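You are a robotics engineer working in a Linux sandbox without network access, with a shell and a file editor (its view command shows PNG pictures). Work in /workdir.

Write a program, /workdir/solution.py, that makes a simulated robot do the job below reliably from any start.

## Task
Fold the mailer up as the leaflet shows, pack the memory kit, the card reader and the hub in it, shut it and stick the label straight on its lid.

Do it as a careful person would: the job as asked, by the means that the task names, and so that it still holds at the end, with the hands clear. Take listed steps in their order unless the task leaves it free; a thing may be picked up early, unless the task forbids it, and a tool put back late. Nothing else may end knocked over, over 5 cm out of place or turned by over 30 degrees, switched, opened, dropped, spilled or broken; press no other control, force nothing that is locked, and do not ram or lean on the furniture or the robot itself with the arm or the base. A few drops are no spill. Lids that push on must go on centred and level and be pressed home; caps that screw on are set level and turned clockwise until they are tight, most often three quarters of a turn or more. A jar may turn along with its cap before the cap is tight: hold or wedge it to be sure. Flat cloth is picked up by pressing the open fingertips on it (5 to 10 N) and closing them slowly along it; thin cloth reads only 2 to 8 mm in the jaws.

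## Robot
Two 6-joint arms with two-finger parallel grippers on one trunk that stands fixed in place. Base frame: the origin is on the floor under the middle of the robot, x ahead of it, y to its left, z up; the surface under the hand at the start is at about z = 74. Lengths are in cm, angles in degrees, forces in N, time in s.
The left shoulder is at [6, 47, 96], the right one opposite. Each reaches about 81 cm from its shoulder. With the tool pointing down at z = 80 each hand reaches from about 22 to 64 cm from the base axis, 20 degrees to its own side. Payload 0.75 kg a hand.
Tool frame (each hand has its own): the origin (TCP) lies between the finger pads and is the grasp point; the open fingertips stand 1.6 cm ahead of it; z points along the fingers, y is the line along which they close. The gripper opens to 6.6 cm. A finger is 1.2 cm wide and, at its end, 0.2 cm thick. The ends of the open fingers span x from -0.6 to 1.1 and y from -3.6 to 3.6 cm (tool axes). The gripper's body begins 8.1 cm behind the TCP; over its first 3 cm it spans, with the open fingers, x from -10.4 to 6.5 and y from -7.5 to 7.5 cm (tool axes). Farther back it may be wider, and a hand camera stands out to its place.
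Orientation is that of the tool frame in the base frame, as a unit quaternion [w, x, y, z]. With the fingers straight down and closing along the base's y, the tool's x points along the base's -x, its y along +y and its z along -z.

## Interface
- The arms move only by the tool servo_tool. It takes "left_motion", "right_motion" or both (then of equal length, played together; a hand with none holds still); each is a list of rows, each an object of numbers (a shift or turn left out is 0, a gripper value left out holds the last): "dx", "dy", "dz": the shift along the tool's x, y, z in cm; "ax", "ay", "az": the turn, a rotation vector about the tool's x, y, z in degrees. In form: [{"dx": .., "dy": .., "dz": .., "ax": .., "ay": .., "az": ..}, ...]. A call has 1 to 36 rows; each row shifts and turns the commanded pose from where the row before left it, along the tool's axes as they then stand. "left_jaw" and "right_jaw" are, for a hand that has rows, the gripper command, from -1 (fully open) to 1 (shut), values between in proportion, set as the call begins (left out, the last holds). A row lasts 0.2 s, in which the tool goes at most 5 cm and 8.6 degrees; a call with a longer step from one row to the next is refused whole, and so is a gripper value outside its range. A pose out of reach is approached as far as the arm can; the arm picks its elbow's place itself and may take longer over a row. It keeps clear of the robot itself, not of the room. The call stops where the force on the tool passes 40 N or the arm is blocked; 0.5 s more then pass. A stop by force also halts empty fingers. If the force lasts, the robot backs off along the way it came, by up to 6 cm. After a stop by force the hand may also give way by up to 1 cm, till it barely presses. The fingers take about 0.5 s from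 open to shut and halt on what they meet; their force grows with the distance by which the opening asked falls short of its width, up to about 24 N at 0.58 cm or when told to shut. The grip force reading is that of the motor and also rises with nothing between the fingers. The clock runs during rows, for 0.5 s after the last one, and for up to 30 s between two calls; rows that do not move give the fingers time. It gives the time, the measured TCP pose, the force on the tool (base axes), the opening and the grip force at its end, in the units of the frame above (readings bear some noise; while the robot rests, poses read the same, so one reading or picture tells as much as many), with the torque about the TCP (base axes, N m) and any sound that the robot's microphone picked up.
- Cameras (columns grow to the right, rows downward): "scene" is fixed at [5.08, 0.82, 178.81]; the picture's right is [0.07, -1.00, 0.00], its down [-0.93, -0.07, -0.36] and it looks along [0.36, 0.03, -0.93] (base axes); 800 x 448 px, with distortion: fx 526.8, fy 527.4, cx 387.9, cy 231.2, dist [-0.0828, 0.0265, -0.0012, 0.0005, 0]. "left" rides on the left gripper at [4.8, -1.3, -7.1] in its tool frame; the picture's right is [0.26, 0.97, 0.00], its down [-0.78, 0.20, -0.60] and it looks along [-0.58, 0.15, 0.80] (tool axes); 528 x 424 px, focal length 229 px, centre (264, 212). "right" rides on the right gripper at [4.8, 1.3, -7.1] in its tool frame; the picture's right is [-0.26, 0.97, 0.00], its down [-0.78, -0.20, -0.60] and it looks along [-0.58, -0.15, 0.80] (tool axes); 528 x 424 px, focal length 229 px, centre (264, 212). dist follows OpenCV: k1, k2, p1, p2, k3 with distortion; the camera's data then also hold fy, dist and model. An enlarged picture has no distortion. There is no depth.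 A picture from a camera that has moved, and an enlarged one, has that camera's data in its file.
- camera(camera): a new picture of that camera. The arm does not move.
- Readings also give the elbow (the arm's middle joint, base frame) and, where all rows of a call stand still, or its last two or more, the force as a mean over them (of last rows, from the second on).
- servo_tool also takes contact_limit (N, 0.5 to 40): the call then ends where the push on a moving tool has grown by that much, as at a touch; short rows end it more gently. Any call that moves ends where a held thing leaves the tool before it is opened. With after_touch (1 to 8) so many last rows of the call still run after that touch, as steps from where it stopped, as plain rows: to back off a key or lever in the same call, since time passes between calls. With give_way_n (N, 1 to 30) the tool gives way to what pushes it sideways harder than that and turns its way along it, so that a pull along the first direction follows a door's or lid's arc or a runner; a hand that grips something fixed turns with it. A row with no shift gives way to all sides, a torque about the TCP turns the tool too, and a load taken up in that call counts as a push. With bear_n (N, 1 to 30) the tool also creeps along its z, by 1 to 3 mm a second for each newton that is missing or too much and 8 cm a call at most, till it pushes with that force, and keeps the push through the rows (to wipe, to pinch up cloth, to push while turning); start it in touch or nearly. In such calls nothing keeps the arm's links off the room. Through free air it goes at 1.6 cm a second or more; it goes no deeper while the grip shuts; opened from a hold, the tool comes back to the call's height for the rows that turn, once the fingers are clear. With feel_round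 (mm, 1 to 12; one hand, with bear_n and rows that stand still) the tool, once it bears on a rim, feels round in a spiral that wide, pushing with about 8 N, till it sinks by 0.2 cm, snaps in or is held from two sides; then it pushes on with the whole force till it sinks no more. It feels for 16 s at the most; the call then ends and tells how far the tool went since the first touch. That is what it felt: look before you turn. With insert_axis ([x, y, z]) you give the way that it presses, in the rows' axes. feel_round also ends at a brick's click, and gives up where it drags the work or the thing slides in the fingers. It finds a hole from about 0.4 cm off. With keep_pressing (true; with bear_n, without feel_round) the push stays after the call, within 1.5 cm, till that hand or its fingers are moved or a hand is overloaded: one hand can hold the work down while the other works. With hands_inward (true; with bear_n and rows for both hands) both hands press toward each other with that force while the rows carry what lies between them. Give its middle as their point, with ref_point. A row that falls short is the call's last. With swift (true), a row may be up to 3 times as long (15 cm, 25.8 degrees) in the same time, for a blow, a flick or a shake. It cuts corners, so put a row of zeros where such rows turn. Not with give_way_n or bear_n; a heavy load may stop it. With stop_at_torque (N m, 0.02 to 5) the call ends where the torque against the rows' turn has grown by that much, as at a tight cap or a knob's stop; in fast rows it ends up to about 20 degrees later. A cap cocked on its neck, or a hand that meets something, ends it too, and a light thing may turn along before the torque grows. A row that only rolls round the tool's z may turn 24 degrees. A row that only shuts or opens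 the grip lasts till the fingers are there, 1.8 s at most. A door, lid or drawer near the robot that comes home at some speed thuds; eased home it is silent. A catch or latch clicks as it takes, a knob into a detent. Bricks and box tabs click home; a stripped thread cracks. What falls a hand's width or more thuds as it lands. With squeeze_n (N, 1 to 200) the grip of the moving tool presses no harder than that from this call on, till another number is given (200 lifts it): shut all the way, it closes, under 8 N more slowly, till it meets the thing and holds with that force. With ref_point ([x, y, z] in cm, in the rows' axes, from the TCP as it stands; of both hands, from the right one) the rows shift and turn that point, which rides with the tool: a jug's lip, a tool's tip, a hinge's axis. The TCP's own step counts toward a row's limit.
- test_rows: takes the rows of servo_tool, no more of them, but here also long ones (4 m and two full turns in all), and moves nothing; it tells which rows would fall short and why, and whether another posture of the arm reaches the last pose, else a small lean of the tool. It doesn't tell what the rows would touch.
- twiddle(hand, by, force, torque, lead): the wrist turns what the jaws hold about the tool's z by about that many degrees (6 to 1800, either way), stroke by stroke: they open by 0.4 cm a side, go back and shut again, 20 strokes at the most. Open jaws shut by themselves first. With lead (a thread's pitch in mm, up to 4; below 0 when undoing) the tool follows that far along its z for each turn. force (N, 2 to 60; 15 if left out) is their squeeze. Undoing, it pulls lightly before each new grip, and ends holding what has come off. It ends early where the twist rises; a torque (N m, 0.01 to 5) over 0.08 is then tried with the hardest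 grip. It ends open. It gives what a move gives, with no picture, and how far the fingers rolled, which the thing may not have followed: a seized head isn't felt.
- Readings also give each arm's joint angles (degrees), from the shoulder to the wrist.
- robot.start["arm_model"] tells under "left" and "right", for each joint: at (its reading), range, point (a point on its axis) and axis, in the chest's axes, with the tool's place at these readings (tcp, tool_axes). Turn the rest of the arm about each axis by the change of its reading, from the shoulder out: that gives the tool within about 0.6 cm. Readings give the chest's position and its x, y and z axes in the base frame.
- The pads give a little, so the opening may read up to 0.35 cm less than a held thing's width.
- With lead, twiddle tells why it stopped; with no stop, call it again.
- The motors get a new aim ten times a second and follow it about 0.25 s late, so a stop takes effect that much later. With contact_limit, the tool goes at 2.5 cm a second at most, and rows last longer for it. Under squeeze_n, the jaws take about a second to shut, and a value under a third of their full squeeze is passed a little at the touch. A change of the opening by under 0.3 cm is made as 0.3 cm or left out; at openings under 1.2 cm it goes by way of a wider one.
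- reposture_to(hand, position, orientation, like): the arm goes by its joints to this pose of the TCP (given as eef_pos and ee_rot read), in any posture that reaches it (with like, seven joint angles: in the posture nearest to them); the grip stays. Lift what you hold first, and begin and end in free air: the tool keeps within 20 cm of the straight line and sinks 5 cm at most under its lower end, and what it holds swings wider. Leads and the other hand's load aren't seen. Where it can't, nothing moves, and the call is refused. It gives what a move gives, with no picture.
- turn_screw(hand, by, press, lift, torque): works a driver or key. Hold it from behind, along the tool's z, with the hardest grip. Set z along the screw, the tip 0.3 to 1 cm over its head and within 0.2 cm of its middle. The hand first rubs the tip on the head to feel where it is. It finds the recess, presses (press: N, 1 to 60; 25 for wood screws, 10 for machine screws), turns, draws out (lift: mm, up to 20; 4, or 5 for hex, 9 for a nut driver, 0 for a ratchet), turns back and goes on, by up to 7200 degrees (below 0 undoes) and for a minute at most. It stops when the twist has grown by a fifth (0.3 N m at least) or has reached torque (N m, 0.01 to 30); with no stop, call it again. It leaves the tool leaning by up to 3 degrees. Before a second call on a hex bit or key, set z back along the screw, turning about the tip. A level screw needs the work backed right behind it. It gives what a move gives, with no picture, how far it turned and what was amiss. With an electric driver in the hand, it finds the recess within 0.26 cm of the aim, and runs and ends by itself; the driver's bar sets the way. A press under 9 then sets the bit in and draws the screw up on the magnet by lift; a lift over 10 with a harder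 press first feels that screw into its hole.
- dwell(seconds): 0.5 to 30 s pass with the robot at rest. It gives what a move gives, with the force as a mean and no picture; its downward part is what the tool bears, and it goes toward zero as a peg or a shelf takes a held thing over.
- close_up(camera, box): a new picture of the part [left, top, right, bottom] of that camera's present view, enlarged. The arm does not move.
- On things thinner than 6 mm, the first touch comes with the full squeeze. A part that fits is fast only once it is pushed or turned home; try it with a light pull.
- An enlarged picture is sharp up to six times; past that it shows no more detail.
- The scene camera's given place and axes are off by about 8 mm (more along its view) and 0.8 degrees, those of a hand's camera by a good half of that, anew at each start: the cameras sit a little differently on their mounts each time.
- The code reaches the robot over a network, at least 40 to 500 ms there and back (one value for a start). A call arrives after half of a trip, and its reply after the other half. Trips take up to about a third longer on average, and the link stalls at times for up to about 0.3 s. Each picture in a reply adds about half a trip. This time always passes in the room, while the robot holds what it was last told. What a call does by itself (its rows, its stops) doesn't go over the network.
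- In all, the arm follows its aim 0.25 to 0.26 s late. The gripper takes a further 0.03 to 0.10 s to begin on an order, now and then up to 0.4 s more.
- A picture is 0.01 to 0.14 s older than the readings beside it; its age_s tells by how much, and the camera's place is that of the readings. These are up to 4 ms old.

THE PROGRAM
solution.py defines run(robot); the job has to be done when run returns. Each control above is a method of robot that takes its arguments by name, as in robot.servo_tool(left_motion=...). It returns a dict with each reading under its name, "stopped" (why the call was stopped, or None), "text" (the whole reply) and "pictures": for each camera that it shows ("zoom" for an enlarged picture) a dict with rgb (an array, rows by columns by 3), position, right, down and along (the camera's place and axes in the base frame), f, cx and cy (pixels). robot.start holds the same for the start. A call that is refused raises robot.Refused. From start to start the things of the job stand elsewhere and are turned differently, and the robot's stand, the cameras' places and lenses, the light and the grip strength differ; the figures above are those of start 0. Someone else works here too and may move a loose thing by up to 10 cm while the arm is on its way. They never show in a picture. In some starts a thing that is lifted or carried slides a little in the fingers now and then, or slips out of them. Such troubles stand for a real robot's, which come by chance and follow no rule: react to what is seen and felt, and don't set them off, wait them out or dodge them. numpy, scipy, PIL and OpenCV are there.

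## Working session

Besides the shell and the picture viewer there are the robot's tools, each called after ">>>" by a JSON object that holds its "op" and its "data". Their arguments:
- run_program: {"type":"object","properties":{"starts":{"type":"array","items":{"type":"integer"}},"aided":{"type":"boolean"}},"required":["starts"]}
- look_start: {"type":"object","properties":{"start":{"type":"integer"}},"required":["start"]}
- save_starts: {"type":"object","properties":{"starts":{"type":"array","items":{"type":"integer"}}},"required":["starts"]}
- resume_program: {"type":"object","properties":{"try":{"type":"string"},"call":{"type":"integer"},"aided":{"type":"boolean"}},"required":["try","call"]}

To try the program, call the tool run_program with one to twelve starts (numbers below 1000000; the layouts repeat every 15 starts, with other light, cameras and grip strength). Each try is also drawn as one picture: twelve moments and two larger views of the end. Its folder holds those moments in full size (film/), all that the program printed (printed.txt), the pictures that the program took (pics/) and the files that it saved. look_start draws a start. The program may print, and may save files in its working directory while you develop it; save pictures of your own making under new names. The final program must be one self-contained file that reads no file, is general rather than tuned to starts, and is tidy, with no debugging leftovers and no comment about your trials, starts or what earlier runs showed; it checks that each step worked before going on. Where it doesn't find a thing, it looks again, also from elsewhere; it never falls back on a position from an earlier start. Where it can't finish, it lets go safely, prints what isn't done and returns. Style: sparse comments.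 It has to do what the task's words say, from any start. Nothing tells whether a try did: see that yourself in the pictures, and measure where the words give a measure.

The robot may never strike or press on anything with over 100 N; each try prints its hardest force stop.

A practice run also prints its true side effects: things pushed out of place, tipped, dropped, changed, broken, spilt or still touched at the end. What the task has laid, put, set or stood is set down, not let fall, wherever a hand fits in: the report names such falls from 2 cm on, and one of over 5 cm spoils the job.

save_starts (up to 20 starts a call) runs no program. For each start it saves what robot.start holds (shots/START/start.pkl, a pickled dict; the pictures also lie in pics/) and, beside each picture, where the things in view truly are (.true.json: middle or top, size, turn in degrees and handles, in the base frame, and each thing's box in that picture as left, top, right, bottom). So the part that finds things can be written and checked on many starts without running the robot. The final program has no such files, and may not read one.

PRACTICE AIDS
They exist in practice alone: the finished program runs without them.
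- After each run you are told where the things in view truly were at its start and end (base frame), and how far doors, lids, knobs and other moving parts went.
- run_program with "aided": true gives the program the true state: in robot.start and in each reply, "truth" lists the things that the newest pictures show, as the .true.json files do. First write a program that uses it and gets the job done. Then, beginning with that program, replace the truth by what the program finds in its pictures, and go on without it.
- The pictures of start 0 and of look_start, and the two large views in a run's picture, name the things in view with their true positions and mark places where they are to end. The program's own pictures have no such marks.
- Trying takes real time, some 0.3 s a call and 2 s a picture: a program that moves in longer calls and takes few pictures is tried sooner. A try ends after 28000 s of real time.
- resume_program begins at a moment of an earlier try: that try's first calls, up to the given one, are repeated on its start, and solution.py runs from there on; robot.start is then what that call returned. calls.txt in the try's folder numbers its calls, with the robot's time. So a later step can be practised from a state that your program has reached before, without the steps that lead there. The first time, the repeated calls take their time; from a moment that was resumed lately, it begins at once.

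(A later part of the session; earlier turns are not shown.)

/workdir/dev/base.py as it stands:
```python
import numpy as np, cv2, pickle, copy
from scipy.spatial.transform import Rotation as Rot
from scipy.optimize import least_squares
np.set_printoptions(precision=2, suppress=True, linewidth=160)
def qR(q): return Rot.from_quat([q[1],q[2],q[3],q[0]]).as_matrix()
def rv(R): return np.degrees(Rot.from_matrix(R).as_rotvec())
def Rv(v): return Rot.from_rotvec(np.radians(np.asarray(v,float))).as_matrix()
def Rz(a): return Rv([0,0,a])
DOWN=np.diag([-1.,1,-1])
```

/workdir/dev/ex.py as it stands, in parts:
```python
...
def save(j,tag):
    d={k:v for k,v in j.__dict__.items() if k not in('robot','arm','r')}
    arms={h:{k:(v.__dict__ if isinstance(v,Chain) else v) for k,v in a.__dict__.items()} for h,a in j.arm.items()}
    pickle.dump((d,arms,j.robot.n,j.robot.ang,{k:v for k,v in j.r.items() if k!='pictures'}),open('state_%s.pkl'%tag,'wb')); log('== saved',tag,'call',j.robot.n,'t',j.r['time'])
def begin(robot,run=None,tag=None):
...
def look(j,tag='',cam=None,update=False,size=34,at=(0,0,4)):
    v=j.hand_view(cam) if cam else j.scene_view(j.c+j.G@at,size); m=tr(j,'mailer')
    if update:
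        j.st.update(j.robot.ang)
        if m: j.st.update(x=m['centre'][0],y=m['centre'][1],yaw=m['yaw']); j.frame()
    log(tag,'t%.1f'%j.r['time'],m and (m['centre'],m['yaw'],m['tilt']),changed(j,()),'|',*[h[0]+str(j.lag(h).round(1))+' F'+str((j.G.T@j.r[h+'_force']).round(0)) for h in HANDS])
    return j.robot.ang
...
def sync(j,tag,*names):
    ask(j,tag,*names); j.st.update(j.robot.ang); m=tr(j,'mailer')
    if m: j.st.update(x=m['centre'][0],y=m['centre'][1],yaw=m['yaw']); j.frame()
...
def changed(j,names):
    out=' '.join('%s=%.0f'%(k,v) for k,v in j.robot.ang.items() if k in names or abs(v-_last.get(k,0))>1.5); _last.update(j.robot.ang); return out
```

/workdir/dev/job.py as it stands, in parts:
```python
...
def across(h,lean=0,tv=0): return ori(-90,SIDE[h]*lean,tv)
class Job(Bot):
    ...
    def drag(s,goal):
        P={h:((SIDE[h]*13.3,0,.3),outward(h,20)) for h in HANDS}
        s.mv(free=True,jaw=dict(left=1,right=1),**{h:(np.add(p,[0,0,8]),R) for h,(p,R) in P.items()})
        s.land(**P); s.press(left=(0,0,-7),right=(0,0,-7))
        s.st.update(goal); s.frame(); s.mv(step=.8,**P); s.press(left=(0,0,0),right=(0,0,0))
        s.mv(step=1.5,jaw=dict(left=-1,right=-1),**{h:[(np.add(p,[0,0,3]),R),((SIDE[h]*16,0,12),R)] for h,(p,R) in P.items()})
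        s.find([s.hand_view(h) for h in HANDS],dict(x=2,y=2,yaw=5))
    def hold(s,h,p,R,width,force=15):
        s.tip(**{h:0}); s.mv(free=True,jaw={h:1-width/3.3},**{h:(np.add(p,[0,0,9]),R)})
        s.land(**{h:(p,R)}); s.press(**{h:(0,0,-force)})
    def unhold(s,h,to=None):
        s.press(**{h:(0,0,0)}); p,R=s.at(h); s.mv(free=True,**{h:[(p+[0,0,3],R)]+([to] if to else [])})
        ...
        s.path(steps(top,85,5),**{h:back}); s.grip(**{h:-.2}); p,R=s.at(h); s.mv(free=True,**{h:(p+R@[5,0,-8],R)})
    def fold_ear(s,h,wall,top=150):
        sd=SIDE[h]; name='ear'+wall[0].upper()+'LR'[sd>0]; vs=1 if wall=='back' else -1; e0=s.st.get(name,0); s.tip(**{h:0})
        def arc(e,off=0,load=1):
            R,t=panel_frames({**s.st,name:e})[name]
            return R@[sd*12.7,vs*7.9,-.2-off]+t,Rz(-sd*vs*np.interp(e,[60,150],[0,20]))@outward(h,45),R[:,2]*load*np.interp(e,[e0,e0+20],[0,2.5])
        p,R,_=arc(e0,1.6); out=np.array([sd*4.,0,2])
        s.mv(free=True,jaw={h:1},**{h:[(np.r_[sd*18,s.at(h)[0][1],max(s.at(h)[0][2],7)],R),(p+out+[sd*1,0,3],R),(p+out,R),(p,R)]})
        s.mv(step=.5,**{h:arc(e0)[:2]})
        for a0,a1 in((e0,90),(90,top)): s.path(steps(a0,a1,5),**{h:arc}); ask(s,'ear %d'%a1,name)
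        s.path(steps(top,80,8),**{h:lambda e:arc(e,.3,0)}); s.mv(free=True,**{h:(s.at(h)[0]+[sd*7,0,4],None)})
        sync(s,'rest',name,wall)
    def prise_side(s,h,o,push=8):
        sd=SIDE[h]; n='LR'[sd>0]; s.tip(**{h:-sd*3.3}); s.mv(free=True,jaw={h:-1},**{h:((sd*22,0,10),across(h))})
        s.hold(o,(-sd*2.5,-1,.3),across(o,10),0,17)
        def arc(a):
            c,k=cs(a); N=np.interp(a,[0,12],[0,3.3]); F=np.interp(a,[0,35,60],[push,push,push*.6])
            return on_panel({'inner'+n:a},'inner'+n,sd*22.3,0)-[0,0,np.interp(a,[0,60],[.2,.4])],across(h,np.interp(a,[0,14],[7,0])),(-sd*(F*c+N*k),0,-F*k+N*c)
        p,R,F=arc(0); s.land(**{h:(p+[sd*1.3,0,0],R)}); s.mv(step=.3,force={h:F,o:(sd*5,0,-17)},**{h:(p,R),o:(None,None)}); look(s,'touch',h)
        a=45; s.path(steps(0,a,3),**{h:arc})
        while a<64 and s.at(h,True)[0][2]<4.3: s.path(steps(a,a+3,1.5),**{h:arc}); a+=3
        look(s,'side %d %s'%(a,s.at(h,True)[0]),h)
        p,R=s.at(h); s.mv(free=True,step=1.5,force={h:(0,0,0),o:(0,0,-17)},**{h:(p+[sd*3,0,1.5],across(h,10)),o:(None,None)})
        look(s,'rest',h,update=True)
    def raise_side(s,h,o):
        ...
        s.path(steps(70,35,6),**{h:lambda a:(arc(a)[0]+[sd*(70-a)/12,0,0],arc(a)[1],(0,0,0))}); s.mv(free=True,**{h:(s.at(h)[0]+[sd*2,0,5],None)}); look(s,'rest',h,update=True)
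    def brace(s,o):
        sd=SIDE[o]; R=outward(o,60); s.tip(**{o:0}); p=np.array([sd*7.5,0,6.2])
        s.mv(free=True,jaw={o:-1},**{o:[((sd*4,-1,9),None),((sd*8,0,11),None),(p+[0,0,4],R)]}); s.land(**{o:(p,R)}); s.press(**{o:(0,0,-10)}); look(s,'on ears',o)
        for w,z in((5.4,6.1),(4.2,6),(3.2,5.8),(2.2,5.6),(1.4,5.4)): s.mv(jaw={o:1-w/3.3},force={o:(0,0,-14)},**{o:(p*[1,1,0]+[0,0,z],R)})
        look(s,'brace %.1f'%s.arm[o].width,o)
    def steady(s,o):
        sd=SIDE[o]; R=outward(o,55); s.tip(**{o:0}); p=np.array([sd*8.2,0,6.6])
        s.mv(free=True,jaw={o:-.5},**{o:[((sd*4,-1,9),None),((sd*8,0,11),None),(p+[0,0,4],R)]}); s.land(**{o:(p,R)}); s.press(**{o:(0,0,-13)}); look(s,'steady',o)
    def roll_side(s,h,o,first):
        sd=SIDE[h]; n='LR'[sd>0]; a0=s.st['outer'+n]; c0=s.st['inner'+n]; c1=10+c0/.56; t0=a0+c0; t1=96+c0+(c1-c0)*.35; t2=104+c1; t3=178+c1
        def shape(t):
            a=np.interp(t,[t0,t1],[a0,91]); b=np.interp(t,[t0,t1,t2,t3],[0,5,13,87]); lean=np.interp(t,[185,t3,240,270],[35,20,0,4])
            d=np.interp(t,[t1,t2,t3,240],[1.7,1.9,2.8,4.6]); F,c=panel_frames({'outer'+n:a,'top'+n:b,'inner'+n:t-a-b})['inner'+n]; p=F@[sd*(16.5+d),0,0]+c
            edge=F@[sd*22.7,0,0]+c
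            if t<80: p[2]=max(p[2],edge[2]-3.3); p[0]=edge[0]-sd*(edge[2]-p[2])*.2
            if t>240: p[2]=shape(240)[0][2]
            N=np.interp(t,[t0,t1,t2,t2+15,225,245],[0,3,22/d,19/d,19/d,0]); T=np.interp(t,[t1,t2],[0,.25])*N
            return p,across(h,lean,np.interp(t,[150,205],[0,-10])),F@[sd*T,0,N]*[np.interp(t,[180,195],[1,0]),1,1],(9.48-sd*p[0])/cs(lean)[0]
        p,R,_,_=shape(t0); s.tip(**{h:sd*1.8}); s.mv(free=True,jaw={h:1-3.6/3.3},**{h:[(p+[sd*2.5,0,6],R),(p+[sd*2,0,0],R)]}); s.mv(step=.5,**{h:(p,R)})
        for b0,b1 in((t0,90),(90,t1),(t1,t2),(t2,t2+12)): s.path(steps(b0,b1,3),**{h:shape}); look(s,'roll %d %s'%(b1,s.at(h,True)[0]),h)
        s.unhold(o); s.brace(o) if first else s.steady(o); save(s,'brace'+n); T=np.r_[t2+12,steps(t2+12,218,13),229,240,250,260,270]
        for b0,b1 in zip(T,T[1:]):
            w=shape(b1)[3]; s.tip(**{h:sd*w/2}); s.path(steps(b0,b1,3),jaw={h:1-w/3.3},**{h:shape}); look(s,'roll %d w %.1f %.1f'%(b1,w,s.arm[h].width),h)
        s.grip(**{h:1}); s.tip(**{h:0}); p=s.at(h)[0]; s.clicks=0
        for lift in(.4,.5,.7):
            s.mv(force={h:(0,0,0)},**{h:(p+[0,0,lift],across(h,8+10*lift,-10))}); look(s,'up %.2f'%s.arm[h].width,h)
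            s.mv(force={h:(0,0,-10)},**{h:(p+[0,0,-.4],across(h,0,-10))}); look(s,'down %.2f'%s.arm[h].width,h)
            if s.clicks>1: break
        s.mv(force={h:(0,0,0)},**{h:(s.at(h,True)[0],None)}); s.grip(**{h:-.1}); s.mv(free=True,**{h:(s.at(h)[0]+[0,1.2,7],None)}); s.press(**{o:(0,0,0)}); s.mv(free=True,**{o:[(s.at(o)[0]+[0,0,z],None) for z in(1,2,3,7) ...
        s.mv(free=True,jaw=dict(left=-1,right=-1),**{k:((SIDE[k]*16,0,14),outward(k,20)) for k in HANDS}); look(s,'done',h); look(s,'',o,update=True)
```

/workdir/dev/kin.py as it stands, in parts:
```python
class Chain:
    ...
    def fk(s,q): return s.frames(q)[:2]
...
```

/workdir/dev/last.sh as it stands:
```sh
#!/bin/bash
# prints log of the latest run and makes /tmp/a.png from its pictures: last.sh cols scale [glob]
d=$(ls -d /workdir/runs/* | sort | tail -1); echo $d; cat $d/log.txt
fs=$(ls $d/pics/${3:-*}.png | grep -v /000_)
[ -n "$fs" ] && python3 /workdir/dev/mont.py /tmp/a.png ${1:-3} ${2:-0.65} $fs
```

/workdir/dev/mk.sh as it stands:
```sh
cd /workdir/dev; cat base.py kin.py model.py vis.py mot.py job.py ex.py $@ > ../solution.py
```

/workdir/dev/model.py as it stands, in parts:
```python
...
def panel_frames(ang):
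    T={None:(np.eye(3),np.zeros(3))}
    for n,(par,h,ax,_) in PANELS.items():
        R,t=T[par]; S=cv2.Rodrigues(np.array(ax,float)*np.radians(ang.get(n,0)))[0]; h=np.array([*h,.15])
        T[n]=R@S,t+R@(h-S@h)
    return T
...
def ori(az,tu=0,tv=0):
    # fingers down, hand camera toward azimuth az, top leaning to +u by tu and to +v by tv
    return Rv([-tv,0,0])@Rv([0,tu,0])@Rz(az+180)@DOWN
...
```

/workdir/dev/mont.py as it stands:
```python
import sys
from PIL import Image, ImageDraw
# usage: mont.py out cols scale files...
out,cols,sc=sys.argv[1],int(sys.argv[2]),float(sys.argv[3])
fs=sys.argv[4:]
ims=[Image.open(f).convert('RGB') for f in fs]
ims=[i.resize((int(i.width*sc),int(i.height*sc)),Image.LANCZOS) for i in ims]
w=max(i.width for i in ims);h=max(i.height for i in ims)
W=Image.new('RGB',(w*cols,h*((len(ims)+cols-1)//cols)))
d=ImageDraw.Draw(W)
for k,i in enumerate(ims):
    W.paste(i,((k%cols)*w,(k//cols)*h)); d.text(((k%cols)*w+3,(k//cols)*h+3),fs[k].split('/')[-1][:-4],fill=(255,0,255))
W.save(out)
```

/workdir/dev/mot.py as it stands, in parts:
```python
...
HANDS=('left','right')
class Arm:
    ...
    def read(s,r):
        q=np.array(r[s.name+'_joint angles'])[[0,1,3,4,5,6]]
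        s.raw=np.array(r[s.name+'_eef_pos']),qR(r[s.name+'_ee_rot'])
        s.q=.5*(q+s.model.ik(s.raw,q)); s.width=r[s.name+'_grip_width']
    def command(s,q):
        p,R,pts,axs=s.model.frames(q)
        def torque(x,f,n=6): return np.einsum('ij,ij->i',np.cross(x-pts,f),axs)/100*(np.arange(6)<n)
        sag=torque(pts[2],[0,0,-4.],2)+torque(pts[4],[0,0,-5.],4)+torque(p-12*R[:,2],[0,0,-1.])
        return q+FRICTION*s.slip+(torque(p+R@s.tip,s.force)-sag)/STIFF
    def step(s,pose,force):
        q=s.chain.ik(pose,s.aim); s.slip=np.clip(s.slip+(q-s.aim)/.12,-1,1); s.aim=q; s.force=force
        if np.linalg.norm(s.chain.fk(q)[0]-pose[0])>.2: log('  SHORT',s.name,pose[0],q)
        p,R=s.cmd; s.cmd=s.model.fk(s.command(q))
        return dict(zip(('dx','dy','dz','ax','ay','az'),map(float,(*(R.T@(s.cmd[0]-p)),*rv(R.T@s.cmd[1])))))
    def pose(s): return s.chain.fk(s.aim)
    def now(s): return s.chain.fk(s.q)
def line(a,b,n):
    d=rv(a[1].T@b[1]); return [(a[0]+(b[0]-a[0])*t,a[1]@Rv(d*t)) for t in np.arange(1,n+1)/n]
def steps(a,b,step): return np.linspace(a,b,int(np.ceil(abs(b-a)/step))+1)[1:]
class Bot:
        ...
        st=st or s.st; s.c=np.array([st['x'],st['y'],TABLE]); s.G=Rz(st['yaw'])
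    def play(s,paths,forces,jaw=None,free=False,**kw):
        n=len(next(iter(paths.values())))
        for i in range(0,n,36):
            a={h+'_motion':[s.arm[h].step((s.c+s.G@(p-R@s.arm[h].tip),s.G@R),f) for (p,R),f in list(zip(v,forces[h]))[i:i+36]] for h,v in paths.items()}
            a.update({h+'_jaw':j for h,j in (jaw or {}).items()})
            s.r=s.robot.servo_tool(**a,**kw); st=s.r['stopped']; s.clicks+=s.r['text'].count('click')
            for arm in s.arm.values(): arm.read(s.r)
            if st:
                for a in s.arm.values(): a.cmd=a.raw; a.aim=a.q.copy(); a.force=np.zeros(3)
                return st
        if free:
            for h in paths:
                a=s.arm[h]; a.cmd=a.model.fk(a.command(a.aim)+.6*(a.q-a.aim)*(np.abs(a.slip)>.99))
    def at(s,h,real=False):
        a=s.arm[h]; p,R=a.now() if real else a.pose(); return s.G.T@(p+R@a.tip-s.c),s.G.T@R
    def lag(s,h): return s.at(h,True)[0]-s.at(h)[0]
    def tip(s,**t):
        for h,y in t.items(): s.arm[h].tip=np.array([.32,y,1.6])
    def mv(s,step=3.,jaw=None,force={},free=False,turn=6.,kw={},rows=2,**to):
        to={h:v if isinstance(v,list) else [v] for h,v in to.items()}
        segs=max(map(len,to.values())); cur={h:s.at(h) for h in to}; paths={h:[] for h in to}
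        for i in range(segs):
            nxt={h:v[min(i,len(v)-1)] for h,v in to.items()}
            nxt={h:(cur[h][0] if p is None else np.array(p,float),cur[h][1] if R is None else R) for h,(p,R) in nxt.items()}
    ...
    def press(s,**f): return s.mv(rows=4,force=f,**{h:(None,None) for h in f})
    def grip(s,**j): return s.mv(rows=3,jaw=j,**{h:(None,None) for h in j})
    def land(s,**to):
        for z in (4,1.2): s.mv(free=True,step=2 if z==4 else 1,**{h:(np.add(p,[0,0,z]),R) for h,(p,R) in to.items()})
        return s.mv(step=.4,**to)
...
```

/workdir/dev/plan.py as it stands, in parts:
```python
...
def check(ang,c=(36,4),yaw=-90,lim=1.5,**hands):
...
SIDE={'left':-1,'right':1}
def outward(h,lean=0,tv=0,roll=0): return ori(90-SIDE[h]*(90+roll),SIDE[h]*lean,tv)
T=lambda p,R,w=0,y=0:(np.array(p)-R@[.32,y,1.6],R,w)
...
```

```bash
cd /workdir; cat > /tmp/t.py <<'E'
exec(open('/workdir/dev/plan.py').read())
for wall,vs,name,other in(('back',1,'earBL','earFL'),('front',-1,'earFL','earBL')):
  for oe in(0,90):
    for lean,yaw,tv in((45,20,0),(45,30,0),(35,25,5),(30,20,10),(25,0,20)):
        ang={'front':78,'back':77,'lid':-33,wall:65,name:172,other:oe}
        R,t=panel_frames(ang)[name]; sd=-1
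        p=R@[sd*12.7,vs*7.9,-.2]+t; Q=Rz(-sd*vs*yaw)@outward('left',lean,-vs*tv)
        print(wall,oe,lean,yaw,tv,check(ang,(38,5),left=T(p,Q),right=T((-2,-.5,.3),outward('right',25),6)))
E
python3 /tmp/t.py
```

```text
back 0 45 20 0  l: q[  35.   36.  109.   99.   24. -127.] f+/earBL 0.0 f-/earBL 0.2 r: q[ 55.  57.  60.  20.  44. -47.] f+/floor -0.1 f+/front 0.1 f-/floor -0.1 hands 1.5
back 0 45 30 0  l: q[  38.   34.  112.  121.   18. -139.] f+/earBL -0.0 f-/earBL 0.1 r: q[ 55.  57.  60.  20.  44. -47.] f+/floor -0.1 f+/front 0.1 f-/floor -0.1 hands 1.2
back 0 35 25 5  l: q[ 40.  34. 107.  61.  12. -83.] f+/earBL -0.1 f-/earBL 0.1 r: q[ 55.  57.  60.  20.  44. -47.] f+/floor -0.1 f+/front 0.1 f-/floor -0.1 hands 0.2
back 0 30 20 10  l: q[ 42.  34. 104.  28.  13. -57.] f+/earBL -0.0 f-/earBL 0.1 r: q[ 55.  57.  60.  20.  44. -47.] f+/floor -0.1 f+/front 0.1 f-/floor -0.1 hands 0.1
back 0 25 0 20  l: q[ 42.  34. 104.  30.  12. -80.] f+/earBL 0.0 f-/earBL 0.2 r: q[ 55.  57.  60.  20.  44. -47.] f+/floor -0.1 f+/front 0.1 f-/floor -0.1 hands 0.1
back 90 45 20 0  l: q[  35.   36.  109.   99.   24. -127.] f+/earBL 0.0 f-/earBL 0.2 r: q[ 55.  57.  60.  20.  44. -47.] f+/floor -0.1 f+/front 0.1 f-/floor -0.1 hands 1.5
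back 90 45 30 0  l: q[  38.   34.  112.  121.   18. -139.] f+/earBL -0.0 f-/earBL 0.1 r: q[ 55.  57.  60.  20.  44. -47.] f+/floor -0.1 f+/front 0.1 f-/floor -0.1 hands 1.2
back 90 35 25 5  l: q[ 40.  34. 107.  61.  12. -83.] f+/earBL -0.1 f-/earBL 0.1 r: q[ 55.  57.  60.  20.  44. -47.] f+/floor -0.1 f+/front 0.1 f-/floor -0.1 hands 0.2
back 90 30 20 10  l: q[ 42.  34. 104.  28.  13. -57.] f+/earBL -0.0 f-/earBL 0.1 r: q[ 55.  57.  60.  20.  44. -47.] f+/floor -0.1 f+/front 0.1 f-/floor -0.1 hands 0.1
back 90 25 0 20  l: q[ 42.  34. 104.  30.  12. -80.] f+/earBL 0.0 f-/earBL 0.2 r: q[ 55.  57.  60.  20.  44. -47.] f+/floor -0.1 f+/front 0.1 f-/floor -0.1 hands 0.1
front 0 45 20 0  l: q[  36.   35.  111.   71.   46. -132.] f+/earFL 0.2 f-/earFL 0.0 r: q[ 55.  57.  60.  20.  44. -47.] f+/floor -0.1 f-/floor -0.1 rail/lid 1.1 hands 0.7
front 0 45 30 0  l: q[  35.   38.  105.   62.   53. -131.] f+/earFL 0.1 f-/earFL -0.0 r: q[ 55.  57.  60.  20.  44. -47.] f+/floor -0.1 f-/floor -0.1 rail/lid 1.1 hands 0.4
front 0 35 25 5  l: q[  39.   35.  103.   49.   49. -111.] f+/earFL 0.1 f-/earFL -0.1 r: q[ 55.  57.  60.  20.  44. -47.] f+/floor -0.1 f-/floor -0.1 rail/lid 1.1 hands 0.2
front 0 30 20 10  l: q[ 40.  36. 100.  42.  51. -97.] f+/earFL 0.1 f-/earFL -0.0 r: q[ 55.  57.  60.  20.  44. -47.] f+/floor -0.1 f-/floor -0.1 rail/lid 1.1 hands 0.1
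front 0 25 0 20  l: q[ 40.  36. 100.  43.  50. -75.] f+/earFL 0.2 f-/earFL 0.0 r: q[ 55.  57.  60.  20.  44. -47.] f+/floor -0.1 f-/floor -0.1 rail/lid 1.1 hands 0.0
front 90 45 20 0  l: q[  36.   35.  111.   71.   46. -132.] f+/earFL 0.2 f-/earFL 0.0 r: q[ 55.  57.  60.  20.  44. -47.] f+/floor -0.1 f-/floor -0.1 rail/lid 1.1 hands 0.7
front 90 45 30 0  l: q[  35.   38.  105.   62.   53. -131.] f+/earFL 0.1 f-/earFL -0.0 r: q[ 55.  57.  60.  20.  44. -47.] f+/floor -0.1 f-/floor -0.1 rail/lid 1.1 hands 0.4
front 90 35 25 5  l: q[  39.   35.  103.   49.   49. -111.] f+/earFL 0.1 f-/earFL -0.1 r: q[ 55.  57.  60.  20.  44. -47.] f+/floor -0.1 f-/floor -0.1 rail/lid 1.1 hands 0.2
front 90 30 20 10  l: q[ 40.  36. 100.  42.  51. -97.] f+/earFL 0.1 f-/earFL -0.0 r: q[ 55.  57.  60.  20.  44. -47.] f+/floor -0.1 f-/floor -0.1 rail/lid 1.1 hands 0.1
front 90 25 0 20  l: q[ 40.  36. 100.  43.  50. -75.] f+/earFL 0.2 f-/earFL 0.0 r: q[ 55.  57.  60.  20.  44. -47.] f+/floor -0.1 f-/floor -0.1 rail/lid 1.1 hands 0.0
```

```bash
cd /workdir; cat > /tmp/t.py <<'E'
exec(open('/workdir/dev/plan.py').read())
for h,o in(('left','right'),('right','left')):
 sd=SIDE[h]; L='LR'[sd>0]; M='RL'[sd>0]
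 for wall,vs,name,other in(('back',1,'earB'+L,'earF'+L),('front',-1,'earF'+L,'earB'+L)):
    for lean,yaw,tv in((45,22,0),):
        ang={'front':78,'back':77,'lid':-30,wall:65,name:172,other:90,'earB'+M:90,'earF'+M:90}
        R,t=panel_frames(ang)[name]
        p=R@[sd*12.7,vs*7.9,-.2]+t; Q=Rz(-sd*vs*yaw)@outward(h,lean,-vs*tv)
        print(wall,check(ang,(38,5),**{h:T(p,Q),o:T((-sd*2,-1,.3),ori(-90,0,0),5)}))
 ang={'front':90,'back':90,'lid':-30,'earB'+M:90,'earF'+M:90,'earB'+L:90,'earF'+L:90}
 for lean in (60,65):
  print(check(ang,(38,5),**{o:T((-sd*5.6,0,5.3),outward(o,lean),1),h:T((sd*8.9,0,2.9),ori(-90,0,-10),0.8)}))
E
python3 /tmp/t.py
```

```text
back  l: q[  35.   36.  110.  103.   23. -129.] f+/earBL 0.0 f-/earBL 0.2 r: q[58. 66. 37.  0. 77. 58.] f+/floor 0.0 f-/floor 0.0 hands 1.6
front  l: q[  35.   35.  110.   69.   47. -132.] f+/earFL 0.2 f-/earFL 0.0 r: q[58. 66. 37.  0. 77. 58.] f+/floor 0.0 f-/floor 0.0 hands 1.4
 r: q[  41.   42.  101.  103.   42. -138.] f+/earFR 0.1 f-/earBR 0.1 rail/wingR 0.2 l: q[ 49.  33.  99. -11.  43.  57.] f+/earFL 0.2 f+/earBL 0.2 hands 9.2
 r: q[  40.   44.  102.  110.   47. -144.] f+/earFR 0.1 f-/earBR 0.1 rail/wingR 0.2 l: q[ 49.  33.  99. -11.  43.  57.] f+/earFL 0.2 f+/earBL 0.2 hands 9.2
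back  r: q[  46.   43.   93.   85.   16. -101.] f+/earBR 0.2 f-/earBR 0.0 l: q[52. 46. 77.  0. 57. 52.] f+/floor 0.0 f-/floor 0.0 hands 1.6
front  r: q[  46.   43.   93.   66.   45. -116.] f+/earFR 0.0 f-/earFR 0.2 l: q[52. 46. 77.  0. 57. 52.] f+/floor 0.0 f-/floor 0.0 hands 1.4
 l: q[  29.   36.  116.  100.   50. -147.] f+/earBL 0.1 f-/earFL 0.1 rail/wingL 0.2 r: q[ 56.  45.  74. -10.  56.  62.] f-/earFR 0.2 f-/earBR 0.2 hands 9.2
 l: q[  28.   38.  116.  104.   56. -153.] f+/earBL 0.1 f-/earFL 0.1 rail/wingL 0.2 r: q[ 56.  45.  74. -10.  56.  62.] f-/earFR 0.2 f-/earBR 0.2 hands 9.2
```

```bash
cd /workdir; python3 - <<'E'
s=open('dev/job.py').read()
s=s.replace("def fold_ear(s,h,wall,top=150)","def fold_ear(s,h,wall,top=172)").replace("np.interp(e,[60,150],[0,20])","np.interp(e,[60,172],[0,24])")
s=s.replace("        s.hold(o,(-sd*2.5,-1,.3),across(o,10),0,17)\n","")
i=s.index('    def brace'); k=s.index('    def steady')
s=s[:i]+'''    def hold_floor(s,o):
        sd=SIDE[o]; s.mv(free=True,**{o:((sd*8,-1,14),across(o))}); s.hold(o,(sd*3,-1,.3),across(o),4,17)
    def brace(s,o):
        sd=SIDE[o]; R=Rz(-sd*8)@outward(o,60); s.tip(**{o:0}); p=np.array([sd*5.8,.4,5.9])
        s.mv(free=True,jaw={o:-1},**{o:[((sd*4,-1,9),None),((sd*8,0,12),None),(p+[0,0,5],R)]}); s.land(**{o:(p,R)}); s.press(**{o:(0,0,-10)}); look(s,'on ears %s'%s.at(o,True)[0],o)
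        for w,z in((5.4,5.8),(4.2,5.7),(3,5.5),(2,5.3),(1,5.1)):
            s.mv(jaw={o:1-w/3.3},force={o:(0,0,-14)},**{o:(p*[1,1,0]+[0,0,z],R)}); look(s,'brace %.1f %s'%(s.arm[o].width,s.at(o,True)[0]),o)
'''+s[k:]
s=s.replace("        p,R,_,_=shape(t0); s.tip(","        s.unhold(o); s.brace(o) if first else s.steady(o); look(s,'',h,update=True); save(s,'brace'+n)\n        p,R,_,_=shape(t0); s.tip(")
s=s.replace("s.unhold(o); s.brace(o) if first else s.steady(o); save(s,'brace'+n); T=","T=")
open('dev/job.py','w').write(s)
E
cat > dev/e16.py <<'E'
def run(robot):
    j=s=begin(robot,'033','b1'); sync(j,'start','back','lid')
    j.mv(free=True,**{h:((SIDE[h]*18,0,14),outward(h,20)) for h in HANDS})
    j.drag(dict(x=39.3,y=5,yaw=-90)); look(j,'dragged',update=True); save(j,'drag')
    for h,o in(('right','left'),('left','right')):
        sd=SIDE[h]; j.mv(free=True,**{h:((sd*22,2,14),outward(h,30))}); j.hold_floor(o)
        for wall in('back','front'): j.fold_ear(h,wall)
        if h=='right': j.unhold(o); j.mv(free=True,**{o:(j.at(o)[0]+[-sd*3,-1,8],None)})
    look(j,update=True); save(j,'ears')
    j.prise_side('left','right')
    if j.st['innerL']<8: return
    j.raise_side('left','right'); save(j,'s2')
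    if j.st['outerL']<15: return
    j.roll_side('left','right',True); look(s,'',update=True); save(j,'left')
    if min(j.st['earFR'],j.st['earBR'])<68 or j.clicks<2: return
    j.hold_floor('left'); j.prise_side('right','left')
    if j.st['innerR']<8: return
    j.raise_side('right','left'); save(j,'s2R')
    if j.st['outerR']<15: return
    j.roll_side('right','left',False); look(s,'',update=True); save(j,'box')
E
sh dev/mk.sh e16.py
```

```text
(no output)
```

>>> {"op": "resume_program", "data": {"try": "runs/033_start3", "call": 157, "aided": true}}

```text
start 3: the program ran to its end; ended at 458 s after 167 calls; force stops 0; side effects: none; picture: runs/048_start3/film.png
truly, at the start (base frame, cm): mailer middle [35.4, 11.3, 74.1], turned -87.0 degrees; memory kit middle [45.4, 42.0, 75.2], turned 82.0 degrees; mailer inside top [35.8, 11.3, 74.3], turned -87.0 degrees; card reader middle [52.9, 40.9, 75.2], turned 82.0 degrees; hub middle [60.5, 39.9, 75.2], turned 82.0 degrees; label middle [32.9, -32.3, 81.5], turned -95.0 degrees; mailer right outer wall middle [35.9, -1.3, 74.1], turned to -0.0 degrees (shut 90.0, open 0.0); mailer right wall top middle [36.1, -4.8, 74.1], turned to 0.0 degrees (shut 90.0, open 0.0); mailer right inner wall middle [36.2, -8.4, 74.1], turned to 0.0 degrees (shut 90.0, open 0.0); mailer right front ear middle [27.4, -0.4, 74.1], turned to -0.0 degrees (shut 90.0, open 0.0); mailer right back ear middle [44.4, 0.3, 74.1], turned to 0.0 degrees (shut 90.0, open 0.0); mailer left inner wall middle [34.5, 31.0, 74.1], turned to 0.0 degrees (shut 90.0, open 0.0); mailer left wall top middle [34.6, 27.5, 74.1], turned to 0.0 degrees (shut 90.0, open 0.0); order tray middle [52.9, 40.9, 74.4], turned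 82.0 degrees; mailer left back ear middle [43.3, 23.1, 74.1], turned to 0.0 degrees (shut 90.0, open 0.0); mailer front wall middle [26.7, 10.9, 74.1], turned to 0.0 degrees (shut 90.0, open 0.0)
truly, at the end (base frame, cm): mailer middle [40.6, 3.1, 74.1], turned -90.0 degrees; memory kit middle [45.4, 42.0, 75.2], turned 82.0 degrees; mailer inside top [41.0, 3.1, 74.3], turned -90.0 degrees; card reader middle [52.9, 40.9, 75.2], turned 82.0 degrees; hub middle [60.5, 39.9, 75.2], turned 82.0 degrees; label middle [32.9, -32.3, 81.5], turned -95.0 degrees; mailer left wall top middle [40.6, 16.4, 79.6], turned to 44.4 degrees (shut 90.0, open 0.0); mailer left inner wall middle [40.6, 13.3, 80.8], turned to 68.7 degrees (shut 90.0, open 0.0); mailer right lid wing middle [51.3, -7.5, 84.0], turned to 0.0 degrees (shut 90.0, open 0.0); mailer right back ear middle [44.5, -6.9, 77.7], turned to 65.7 degrees (shut 90.0, open 0.0); mailer right front ear middle [37.1, -5.9, 77.6], turned to 88.1 degrees (shut 90.0, open 0.0); mailer left outer wall middle [40.6, 14.5, 76.7], turned to 51.8 degrees (shut 90.0, open 0.0); mailer left lid wing middle [51.4, 13.7, 83.9], turned to -1.0 degrees (shut 90.0, open 0.0); mailer left front ear middle [37.1, 12.2, 77.6], turned to 88.8 degrees (shut 90.0, open 0.0); mailer left back ear middle [44.4, 12.3, 77.7], turned to 85.9 degrees (shut 90.0, open 0.0); mailer right wall top middle [40.5, -13.1, 74.2], turned to 0.4 degrees (shut 90.0, open 0.0)
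truly, parts that move: mailer right outer wall turns from 90 (shut) to 0 (open) degrees: -0 at the start, -0 to 0.7 on the way, 0.5 at the end; mailer right wall top turns from 90 (shut) to 0 (open) degrees: 0 at the start, 0 to 0.4 on the way, 0.4 at the end; mailer right inner wall turns from 90 (shut) to 0 (open) degrees: 0 at the start, 0 to 0.1 on the way, 0.1 at the end; mailer right front ear turns from 90 (shut) to 0 (open) degrees: -0 at the start, -22.6 to 167.8 on the way, 88.1 at the end; mailer right back ear turns from 90 (shut) to 0 (open) degrees: 0 at the start, -27.1 to 160.1 on the way, 65.7 at the end; mailer left inner wall turns from 90 (shut) to 0 (open) degrees: 0 at the start, 0 to 120.8 on the way, 68.7 at the end; mailer left wall top turns from 90 (shut) to 0 (open) degrees: 0 at the start, -0.4 to 82 on the way, 44.4 at the end; mailer left back ear turns from 90 (shut) to 0 (open) degrees: 0 at the start, -27.1 to 166.3 on the way, 85.9 at the end
```

```bash
cd /workdir; dev/last.sh 2 0.8 '*zoom' | sed 's/| l.*//' 
```

```text
/workdir/runs/048_start3
start t207.4 ([33.9, 6.0, 74.1], -87.0, 0) earFL=-9 earBL=-11 front=80 earFR=-9 earBR=-11 back=77 lid=-33 
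find {'x': np.float64(40.3), 'y': np.float64(5.4), 'yaw': np.float64(-86.8)} 319 632
dragged t226.4 ([40.1, 5.1, 74.2], -87.0, 0) back=70 lid=-28 
== saved drag call 171 t 226.4
ear 90 t249.4 ([40.1, 5.1, 74.1], -87.0, 0) earBR=93 back=76 lid=-33 
ear 172 t253.9 ([40.1, 5.1, 74.1], -87.0, 0) earBL=-9 earBR=160 back=57 
rest t258.8 ([40.1, 5.1, 74.1], -87.0, 0) earBR=84 back=58 
ear 90 t268.5 ([40.1, 5.1, 74.1], -87.0, 0) front=83 earFR=90 
ear 172 t273.0 ([40.1, 5.1, 74.1], -87.0, 0) front=64 earFR=168 
rest t277.9 ([40.1, 5.1, 74.1], -87.0, 0) front=65 earFR=88 
ear 90 t307.5 ([40.1, 5.1, 74.1], -88.0, 0) earBL=108 back=71 
ear 172 t312.0 ([40.1, 5.1, 74.1], -88.0, 0) earBL=166 back=60 
rest t316.9 ([40.1, 5.1, 74.1], -88.0, 0) earBL=87 back=60 
ear 90 t326.7 ([40.3, 4.8, 74.1], -88.0, 0) earFL=99 front=77 
ear 172 t331.3 ([40.3, 4.8, 74.1], -88.0, 0) earFL=172 front=56 
rest t336.2 ([40.3, 4.8, 74.1], -88.0, 0) earFL=92 front=66 
 t336.2 ([40.3, 4.8, 74.1], -88.0, 0)  
== saved ears call 229 t 336.2
touch t347.6 ([40.3, 4.8, 74.1], -88.0, 0)  
side 48 [-21.23   0.23   4.38] t352.8 ([40.4, 4.8, 74.1], -88.0, 0) innerL=35 topL=8 
rest t354.5 ([40.4, 4.8, 74.1], -88.0, 0) innerL=14 topL=-0 
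outer 10 t362.6 ([40.4, 4.8, 74.1], -88.0, 0) innerL=36 topL=11 outerL=7 
outer 25 t364.9 ([40.4, 4.8, 74.1], -88.0, 0) outerL=23 
outer 70 t369.6 ([40.4, 4.8, 74.1], -88.0, 0) innerL=29 topL=8 outerL=71 
rest t373.1 ([40.4, 4.8, 74.1], -88.0, 0) innerL=17 topL=1 outerL=33 
== saved s2 call 253 t 373.1
on ears [5.62 0.6  6.24] t386.5 ([40.4, 4.7, 74.2], -88.0, 1) earBR=86 
brace 5.3 [5.68 0.57 6.07] t388.0 ([40.3, 4.7, 74.2], -88.0, 0) back=65 
brace 4.1 [5.69 0.54 5.93] t389.6 ([40.3, 4.7, 74.1], -88.0, 0) back=70 
brace 2.9 [5.53 0.42 5.72] t391.5 ([40.3, 4.7, 74.1], -88.0, 0) front=72 earBR=89 back=78 
brace 1.9 [5.6  0.39 5.46] t393.2 ([40.3, 4.7, 74.1], -88.0, 0) front=76 earFR=85 back=81 
brace 0.8 [5.71 0.44 5.16] t394.7 ([40.3, 4.8, 74.1], -88.0, 0) front=81 earFR=83 back=85 
 t394.7 ([40.3, 4.8, 74.1], -88.0, 0)  
== saved braceL call 272 t 394.7
roll 90 [-12.21   0.19   8.66] t403.1 ([40.4, 4.8, 74.1], -88.0, 0) innerL=20 topL=4 outerL=69 
roll 121 [-8.41 -0.03  8.65] t406.4 ([40.4, 4.8, 74.2], -88.0, 0) innerL=28 topL=10 outerL=91 earBL=95 
roll 144 [-6.96 -0.43  8.18] t409.1 ([40.3, 4.7, 74.1], -88.0, 0) innerL=37 topL=28 earFL=101 earBL=110 
roll 156 [-6.63 -0.5   7.69] t411.1 ([40.3, 4.7, 74.1], -88.0, 0) topL=41 earFL=94 earBL=98 
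roll 168 w 3.4 3.5 t413.3 ([40.3, 4.7, 74.1], -88.0, 0) topL=47 earFL=99 earBL=106 
roll 181 w 3.8 3.9 t415.6 ([40.3, 4.7, 74.1], -88.0, 0) topL=66 earFL=94 earBL=96 
roll 193 w 3.9 3.9 t417.7 ([40.3, 4.7, 74.1], -88.0, 0) topL=76 earBL=91 
roll 205 w 3.7 3.9 t420.0 ([40.3, 4.7, 74.1], -88.0, 0) innerL=44 topL=79 
roll 218 w 3.4 3.3 t422.1 ([40.3, 4.7, 74.1], -88.0, 0) innerL=54 topL=82 
roll 229 w 3.5 3.5 t424.5 ([40.4, 4.7, 74.1], -88.0, 0) innerL=61 
roll 240 w 3.4 3.3 t426.4 ([40.4, 4.7, 74.1], -88.0, 0) innerL=68 earFL=94 
  !! 297 428.3 ['stopped in row 3 (left hand): the held thing left the tool; the commanded pose is now the measured one']
roll 250 w 2.6 2.5 t428.3 ([40.4, 4.6, 74.1], -88.0, 0) innerL=77 outerL=89 earFL=89 earBR=90 
roll 260 w 1.9 1.7 t430.2 ([40.1, 4.2, 74.2], -88.0, 1) innerL=89 earBR=80 back=82 
roll 270 w 1.1 1.2 t432.1 ([40.0, 4.5, 74.3], -88.0, 1) innerL=105 topL=70 earBR=77 
up 1.08 t435.1 ([39.9, 4.9, 74.4], -89.0, 1) innerL=119 topL=59 earBR=72 
down 0.83 t436.8 ([40.2, 4.3, 74.1], -88.0, 0) innerL=107 topL=73 earFR=88 earBR=69 
up 1.10 t438.5 ([39.9, 4.9, 74.4], -89.0, 2) innerL=120 topL=57 earFR=87 earBR=60 
down 0.83 t440.1 ([40.1, 4.3, 74.1], -88.0, 0) innerL=108 topL=73 earFR=88 earBR=66 
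up 1.20 t442.4 ([39.8, 5.0, 74.5], -90.0, 2) innerL=121 topL=55 earBR=53 
down 0.83 t444.7 ([40.1, 4.3, 74.1], -88.0, 0) innerL=108 topL=72 earBR=66 
done t456.4 ([40.6, 3.1, 74.1], -90.0, 0) innerL=69 topL=44 outerL=52 earBL=86 back=76 lid=-32 
 t456.4 ([40.6, 3.1, 74.1], -90.0, 0)  
 t456.4 ([40.6, 3.1, 74.1], -90.0, 0)  
== saved left call 324 t 456.4
```

```bash
cd /workdir
python3 - <<'E'
s=open('dev/mot.py').read()
a=s.index("        p,R=s.cmd; s.cmd=s.model.fk(s.command(q))"); b=s.index("    def pose(s)")
s=s[:a]+'''        return s.model.fk(s.command(q))
    def row(s,to):
        p,R=s.cmd; s.cmd=to
        return dict(zip(('dx','dy','dz','ax','ay','az'),map(float,(*(R.T@(to[0]-p)),*rv(R.T@to[1])))))
'''+s[b:]
a=s.index("    def play("); b=s.index("    def at(")
s=s[:a]+'''    def play(s,paths,forces,jaw=None,free=False,**kw):
        todo={h:[s.arm[h].step((s.c+s.G@(p-R@s.arm[h].tip),s.G@R),f) for (p,R),f in zip(v,forces[h])] for h,v in paths.items()}; tries=0
        while any(todo.values()):
            last={h:s.arm[h].cmd for h in todo}; cmds={h:[] for h in todo}
            for to in zip(*todo.values()):
                n=max(max(np.linalg.norm(b[0]-a[0])/4.8,np.linalg.norm(rv(a[1].T@b[1]))/8.4,1) for a,b in zip(last.values(),to))
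                for h,b in zip(todo,to): cmds[h]+=line(last[h],b,int(np.ceil(n))); last[h]=b
            before={h:a.cmd for h,a in s.arm.items()}
            s.r=s.robot.servo_tool(**{h+'_motion':[s.arm[h].row(c) for c in v[:36]] for h,v in cmds.items()},**{h+'_jaw':j for h,j in(jaw or {}).items()},**kw)
            stop=s.r['stopped']; s.clicks+=s.r['text'].count('click'); todo={h:v[36:] for h,v in cmds.items()}
            for a in s.arm.values(): a.read(s.r)
            if not stop: continue
            for a in s.arm.values(): a.cmd=a.raw
            tries+=1
            if s.carrying or 'left the tool' not in s.r['text'] or tries>3:
                for a in s.arm.values(): a.aim=a.q.copy(); a.force=np.zeros(3)
                return stop
            k=int(re.search(r'stopped in row (\\d+)',s.r['text'] +'stopped in row 1').group(1))-1; n=len(next(iter(cmds.values())))
            todo={h:[cmds[h][i] if h in cmds else before[h] for i in[k,*range(k,n)]] for h in HANDS}
        if free:
            for h in paths:
                a=s.arm[h]; a.cmd=a.model.fk(a.command(a.aim)+.6*(a.q-a.aim)*(np.abs(a.slip)>.99))
'''+s[b:]
s=s.replace("    clicks=0\n","    clicks=0; carrying=False\n")
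open('dev/mot.py','w').write(s)
s=open('dev/base.py').read().replace("import numpy as np, cv2, pickle, copy","import numpy as np, cv2, pickle, copy, re"); open('dev/base.py','w').write(s)
s=open('dev/job.py').read()
a=s.index("        s.mv(free=True,jaw={o:-1},**{o:[((sd*4,-1,9),None),((sd*8,0,12)"); b=s.index("    def steady")
s=s[:a]+'''        s.mv(free=True,jaw={o:-1},**{o:[((sd*4,-1,9),None),((sd*8,0,12),None),(p+[0,0,5],R)]}); s.land(**{o:(p,R)})
        for w0,z0,z1 in((6.6,5.9,5.2),(4.6,5.5,4.9)):
            if w0<6: s.mv(force={o:(0,0,0)},**{o:(p+[0,0,1.2],R)}); s.grip(**{o:1-w0/3.3}); s.mv(step=.5,**{o:((*p[:2],z0),R)})
            s.press(**{o:(0,0,-12)}); look(s,'on ears %s'%s.at(o,True)[0],o)
            for w in steps(w0,.4,1.3): s.mv(jaw={o:1-w/3.3},force={o:(0,0,-15)},**{o:((*p[:2],np.interp(w,[.4,w0],[z1,z0])),R)})
            look(s,'brace %.1f %s'%(s.arm[o].width,s.at(o,True)[0]),o)
'''+s[b:]
s=s.replace("for lift in(.4,.5,.7):","for lift,push in((.4,10),(.4,14),(.6,16)):").replace("s.mv(force={h:(0,0,-10)},**{h:(p+[0,0,-.4]","s.mv(force={h:(0,0,-push)},**{h:(p+[0,0,-.4]")
open('dev/job.py','w').write(s)
s=open('dev/e16.py').read()
a=s.index("    j=s=begin"); b=s.index("    j.roll_side('left'")
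open('dev/e16.py','w').write(s[:a]+"    j=s=begin(robot,'048','s2'); changed(j,())\n"+s[b:])
E
sh dev/mk.sh e16.py
```

```text
(no output)
```

>>> {"op": "resume_program", "data": {"try": "runs/048_start3", "call": 253, "aided": true}}

```text
start 3: the program ran to its end; ended at 472 s after 79 calls; force stops 0; side effects: none; picture: runs/049_start3/film.png
truly, at the start (base frame, cm): mailer middle [35.4, 11.3, 74.1], turned -87.0 degrees; memory kit middle [45.4, 42.0, 75.2], turned 82.0 degrees; mailer inside top [35.8, 11.3, 74.3], turned -87.0 degrees; card reader middle [52.9, 40.9, 75.2], turned 82.0 degrees; hub middle [60.5, 39.9, 75.2], turned 82.0 degrees; label middle [32.9, -32.3, 81.5], turned -95.0 degrees; mailer right outer wall middle [35.9, -1.3, 74.1], turned to -0.0 degrees (shut 90.0, open 0.0); mailer right wall top middle [36.1, -4.8, 74.1], turned to 0.0 degrees (shut 90.0, open 0.0); mailer right inner wall middle [36.2, -8.4, 74.1], turned to 0.0 degrees (shut 90.0, open 0.0); mailer right front ear middle [27.4, -0.4, 74.1], turned to -0.0 degrees (shut 90.0, open 0.0); mailer right back ear middle [44.4, 0.3, 74.1], turned to 0.0 degrees (shut 90.0, open 0.0); mailer left inner wall middle [34.5, 31.0, 74.1], turned to 0.0 degrees (shut 90.0, open 0.0); mailer left wall top middle [34.6, 27.5, 74.1], turned to 0.0 degrees (shut 90.0, open 0.0); order tray middle [52.9, 40.9, 74.4], turned 82.0 degrees; mailer left back ear middle [43.3, 23.1, 74.1], turned to 0.0 degrees (shut 90.0, open 0.0); mailer front wall middle [26.7, 10.9, 74.1], turned to 0.0 degrees (shut 90.0, open 0.0)
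truly, at the end (base frame, cm): mailer middle [40.4, 5.5, 74.1], turned -88.0 degrees; memory kit middle [45.4, 42.0, 75.2], turned 82.0 degrees; mailer inside top [40.8, 5.6, 74.3], turned -88.0 degrees; card reader middle [52.9, 40.9, 75.2], turned 82.0 degrees; hub middle [60.5, 39.9, 75.2], turned 82.0 degrees; label middle [32.9, -32.3, 81.5], turned -95.0 degrees; mailer left inner wall middle [40.1, 15.9, 80.9], turned to 72.6 degrees (shut 90.0, open 0.0); mailer left wall top middle [40.0, 18.9, 79.6], turned to 37.8 degrees (shut 90.0, open 0.0); mailer left lid wing middle [50.9, 16.5, 83.9], turned to -1.0 degrees (shut 90.0, open 0.0); mailer left outer wall middle [40.1, 16.9, 76.7], turned to 51.6 degrees (shut 90.0, open 0.0); mailer left back ear middle [43.9, 14.8, 77.7], turned to 87.4 degrees (shut 90.0, open 0.0); mailer left front ear middle [36.7, 14.4, 77.5], turned to 89.9 degrees (shut 90.0, open 0.0); mailer right lid wing middle [51.5, -4.7, 84.0], turned to 0.0 degrees (shut 90.0, open 0.0); mailer right front ear middle [37.2, -4.4, 77.5], turned to 69.1 degrees (shut 90.0, open 0.0); mailer right back ear middle [44.7, -4.3, 77.7], turned to 65.5 degrees (shut 90.0, open 0.0); mailer right wall top middle [40.9, -10.6, 74.2], turned to 0.2 degrees (shut 90.0, open 0.0)
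truly, parts that move: mailer right outer wall turns from 90 (shut) to 0 (open) degrees: -0 at the start, -0 to 2.5 on the way, 0.7 at the end; mailer right wall top turns from 90 (shut) to 0 (open) degrees: 0 at the start, 0 to 0.2 on the way, 0.2 at the end; mailer right inner wall turns from 90 (shut) to 0 (open) degrees: 0 at the start, 0 to 0.1 on the way, 0.1 at the end; mailer right front ear turns from 90 (shut) to 0 (open) degrees: -0 at the start, -9.1 to 167.8 on the way, 69.1 at the end; mailer right back ear turns from 90 (shut) to 0 (open) degrees: 0 at the start, -11 to 160.1 on the way, 65.5 at the end; mailer left inner wall turns from 90 (shut) to 0 (open) degrees: 0 at the start, 0 to 122.2 on the way, 72.6 at the end; mailer left wall top turns from 90 (shut) to 0 (open) degrees: 0 at the start, -0.4 to 67.2 on the way, 37.8 at the end; mailer left back ear turns from 90 (shut) to 0 (open) degrees: 0 at the start, -11 to 166.3 on the way, 87.4 at the end
```

```bash
cd /workdir; dev/last.sh 2 0.8 '*zoom' | sed 's/| l.*//' 
```

```text
/workdir/runs/049_start3
on ears [5.63 0.68 6.27] t386.7 ([40.3, 4.8, 74.2], -89.0, 1) earBR=86 lid=-37 
brace 0.3 [5.79 0.46 5.01] t393.4 ([40.3, 4.8, 74.1], -88.0, 0) topL=-6 front=83 earFR=83 earBR=88 back=88 
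on ears [5.61 0.72 6.08] t400.0 ([40.2, 4.8, 74.2], -89.0, 0) topL=1 earFR=76 back=75 
brace 0.3 [5.33 0.26 5.08] t405.5 ([40.3, 4.8, 74.2], -88.0, 0) front=93 earFR=72 earBR=84 back=78 
 t405.5 ([40.3, 4.8, 74.2], -88.0, 0)  
== saved braceL call 278 t 405.5
roll 90 [-12.28   0.38   8.45] t413.9 ([40.4, 4.8, 74.2], -88.0, 0) innerL=20 topL=3 outerL=70 
roll 121 [-8.45  0.15  8.64] t417.2 ([40.4, 4.8, 74.2], -88.0, 0) innerL=28 topL=10 outerL=90 earBL=91 
roll 144 [-6.83 -0.34  8.19] t420.0 ([40.4, 4.7, 74.1], -88.0, 0) innerL=36 topL=31 
roll 156 [-6.61 -0.41  7.78] t422.0 ([40.4, 4.7, 74.1], -88.0, 0) topL=38 
roll 168 w 3.4 3.5 t424.1 ([40.4, 4.7, 74.1], -88.0, 0) innerL=43 topL=46 
roll 181 w 3.8 3.9 t426.3 ([40.4, 4.7, 74.1], -88.0, 0) topL=59 earBL=93 
roll 193 w 3.9 3.9 t428.4 ([40.4, 4.7, 74.1], -88.0, 0) innerL=49 topL=64 
roll 205 w 3.7 3.6 t430.5 ([40.4, 4.7, 74.1], -88.0, 0) innerL=60 topL=66 
roll 218 w 3.4 3.3 t432.6 ([40.4, 4.7, 74.1], -88.0, 0) innerL=70 
roll 229 w 3.5 3.4 t434.5 ([40.4, 4.7, 74.1], -88.0, 0) innerL=75 
roll 240 w 3.4 3.4 t436.4 ([40.4, 4.7, 74.1], -88.0, 0) innerL=82 
roll 250 w 2.6 2.8 t438.8 ([40.5, 4.6, 74.1], -89.0, 0) innerL=93 topL=64 earFR=73 
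  !! 305 441.1 ['stopped in row 4 (left hand): the held thing left the tool; the commanded pose is now the measured one']
roll 260 w 1.9 1.8 t442.3 ([40.5, 4.6, 74.3], -88.0, 1) innerL=105 topL=62 earBL=89 
  !! 308 444.4 ['stopped in row 4 (left hand): the held thing left the tool; the commanded pose is now the measured one']
roll 270 w 1.1 1.1 t445.5 ([40.4, 4.5, 74.3], -88.0, 1) innerL=118 topL=59 earFL=90 
up 1.17 t448.3 ([40.3, 5.0, 74.2], -88.0, 0) innerL=122 topL=54 earFR=70 earBR=76 
down 0.81 t450.7 ([40.4, 5.1, 74.1], -88.0, 0) innerL=119 topL=61 earBR=73 
up 1.20 t452.7 ([40.3, 5.1, 74.1], -88.0, 0) innerL=122 topL=54 
down 0.81 t454.7 ([40.3, 5.2, 74.1], -88.0, 0) innerL=119 topL=60 earBR=71 
up 1.31 t456.9 ([40.3, 5.3, 74.2], -88.0, 0) innerL=122 topL=52 
down 0.81 t459.1 ([40.3, 5.3, 74.1], -88.0, 0) innerL=119 topL=60 earBR=69 
done t470.8 ([40.4, 5.5, 74.1], -88.0, 0) innerL=73 topL=38 outerL=52 earBL=87 front=84 earFR=69 earBR=66 back=75 lid=-32 
 t470.8 ([40.4, 5.5, 74.1], -88.0, 0)  
 t470.8 ([40.4, 5.5, 74.1], -88.0, 0)  
== saved left call 332 t 470.8
```

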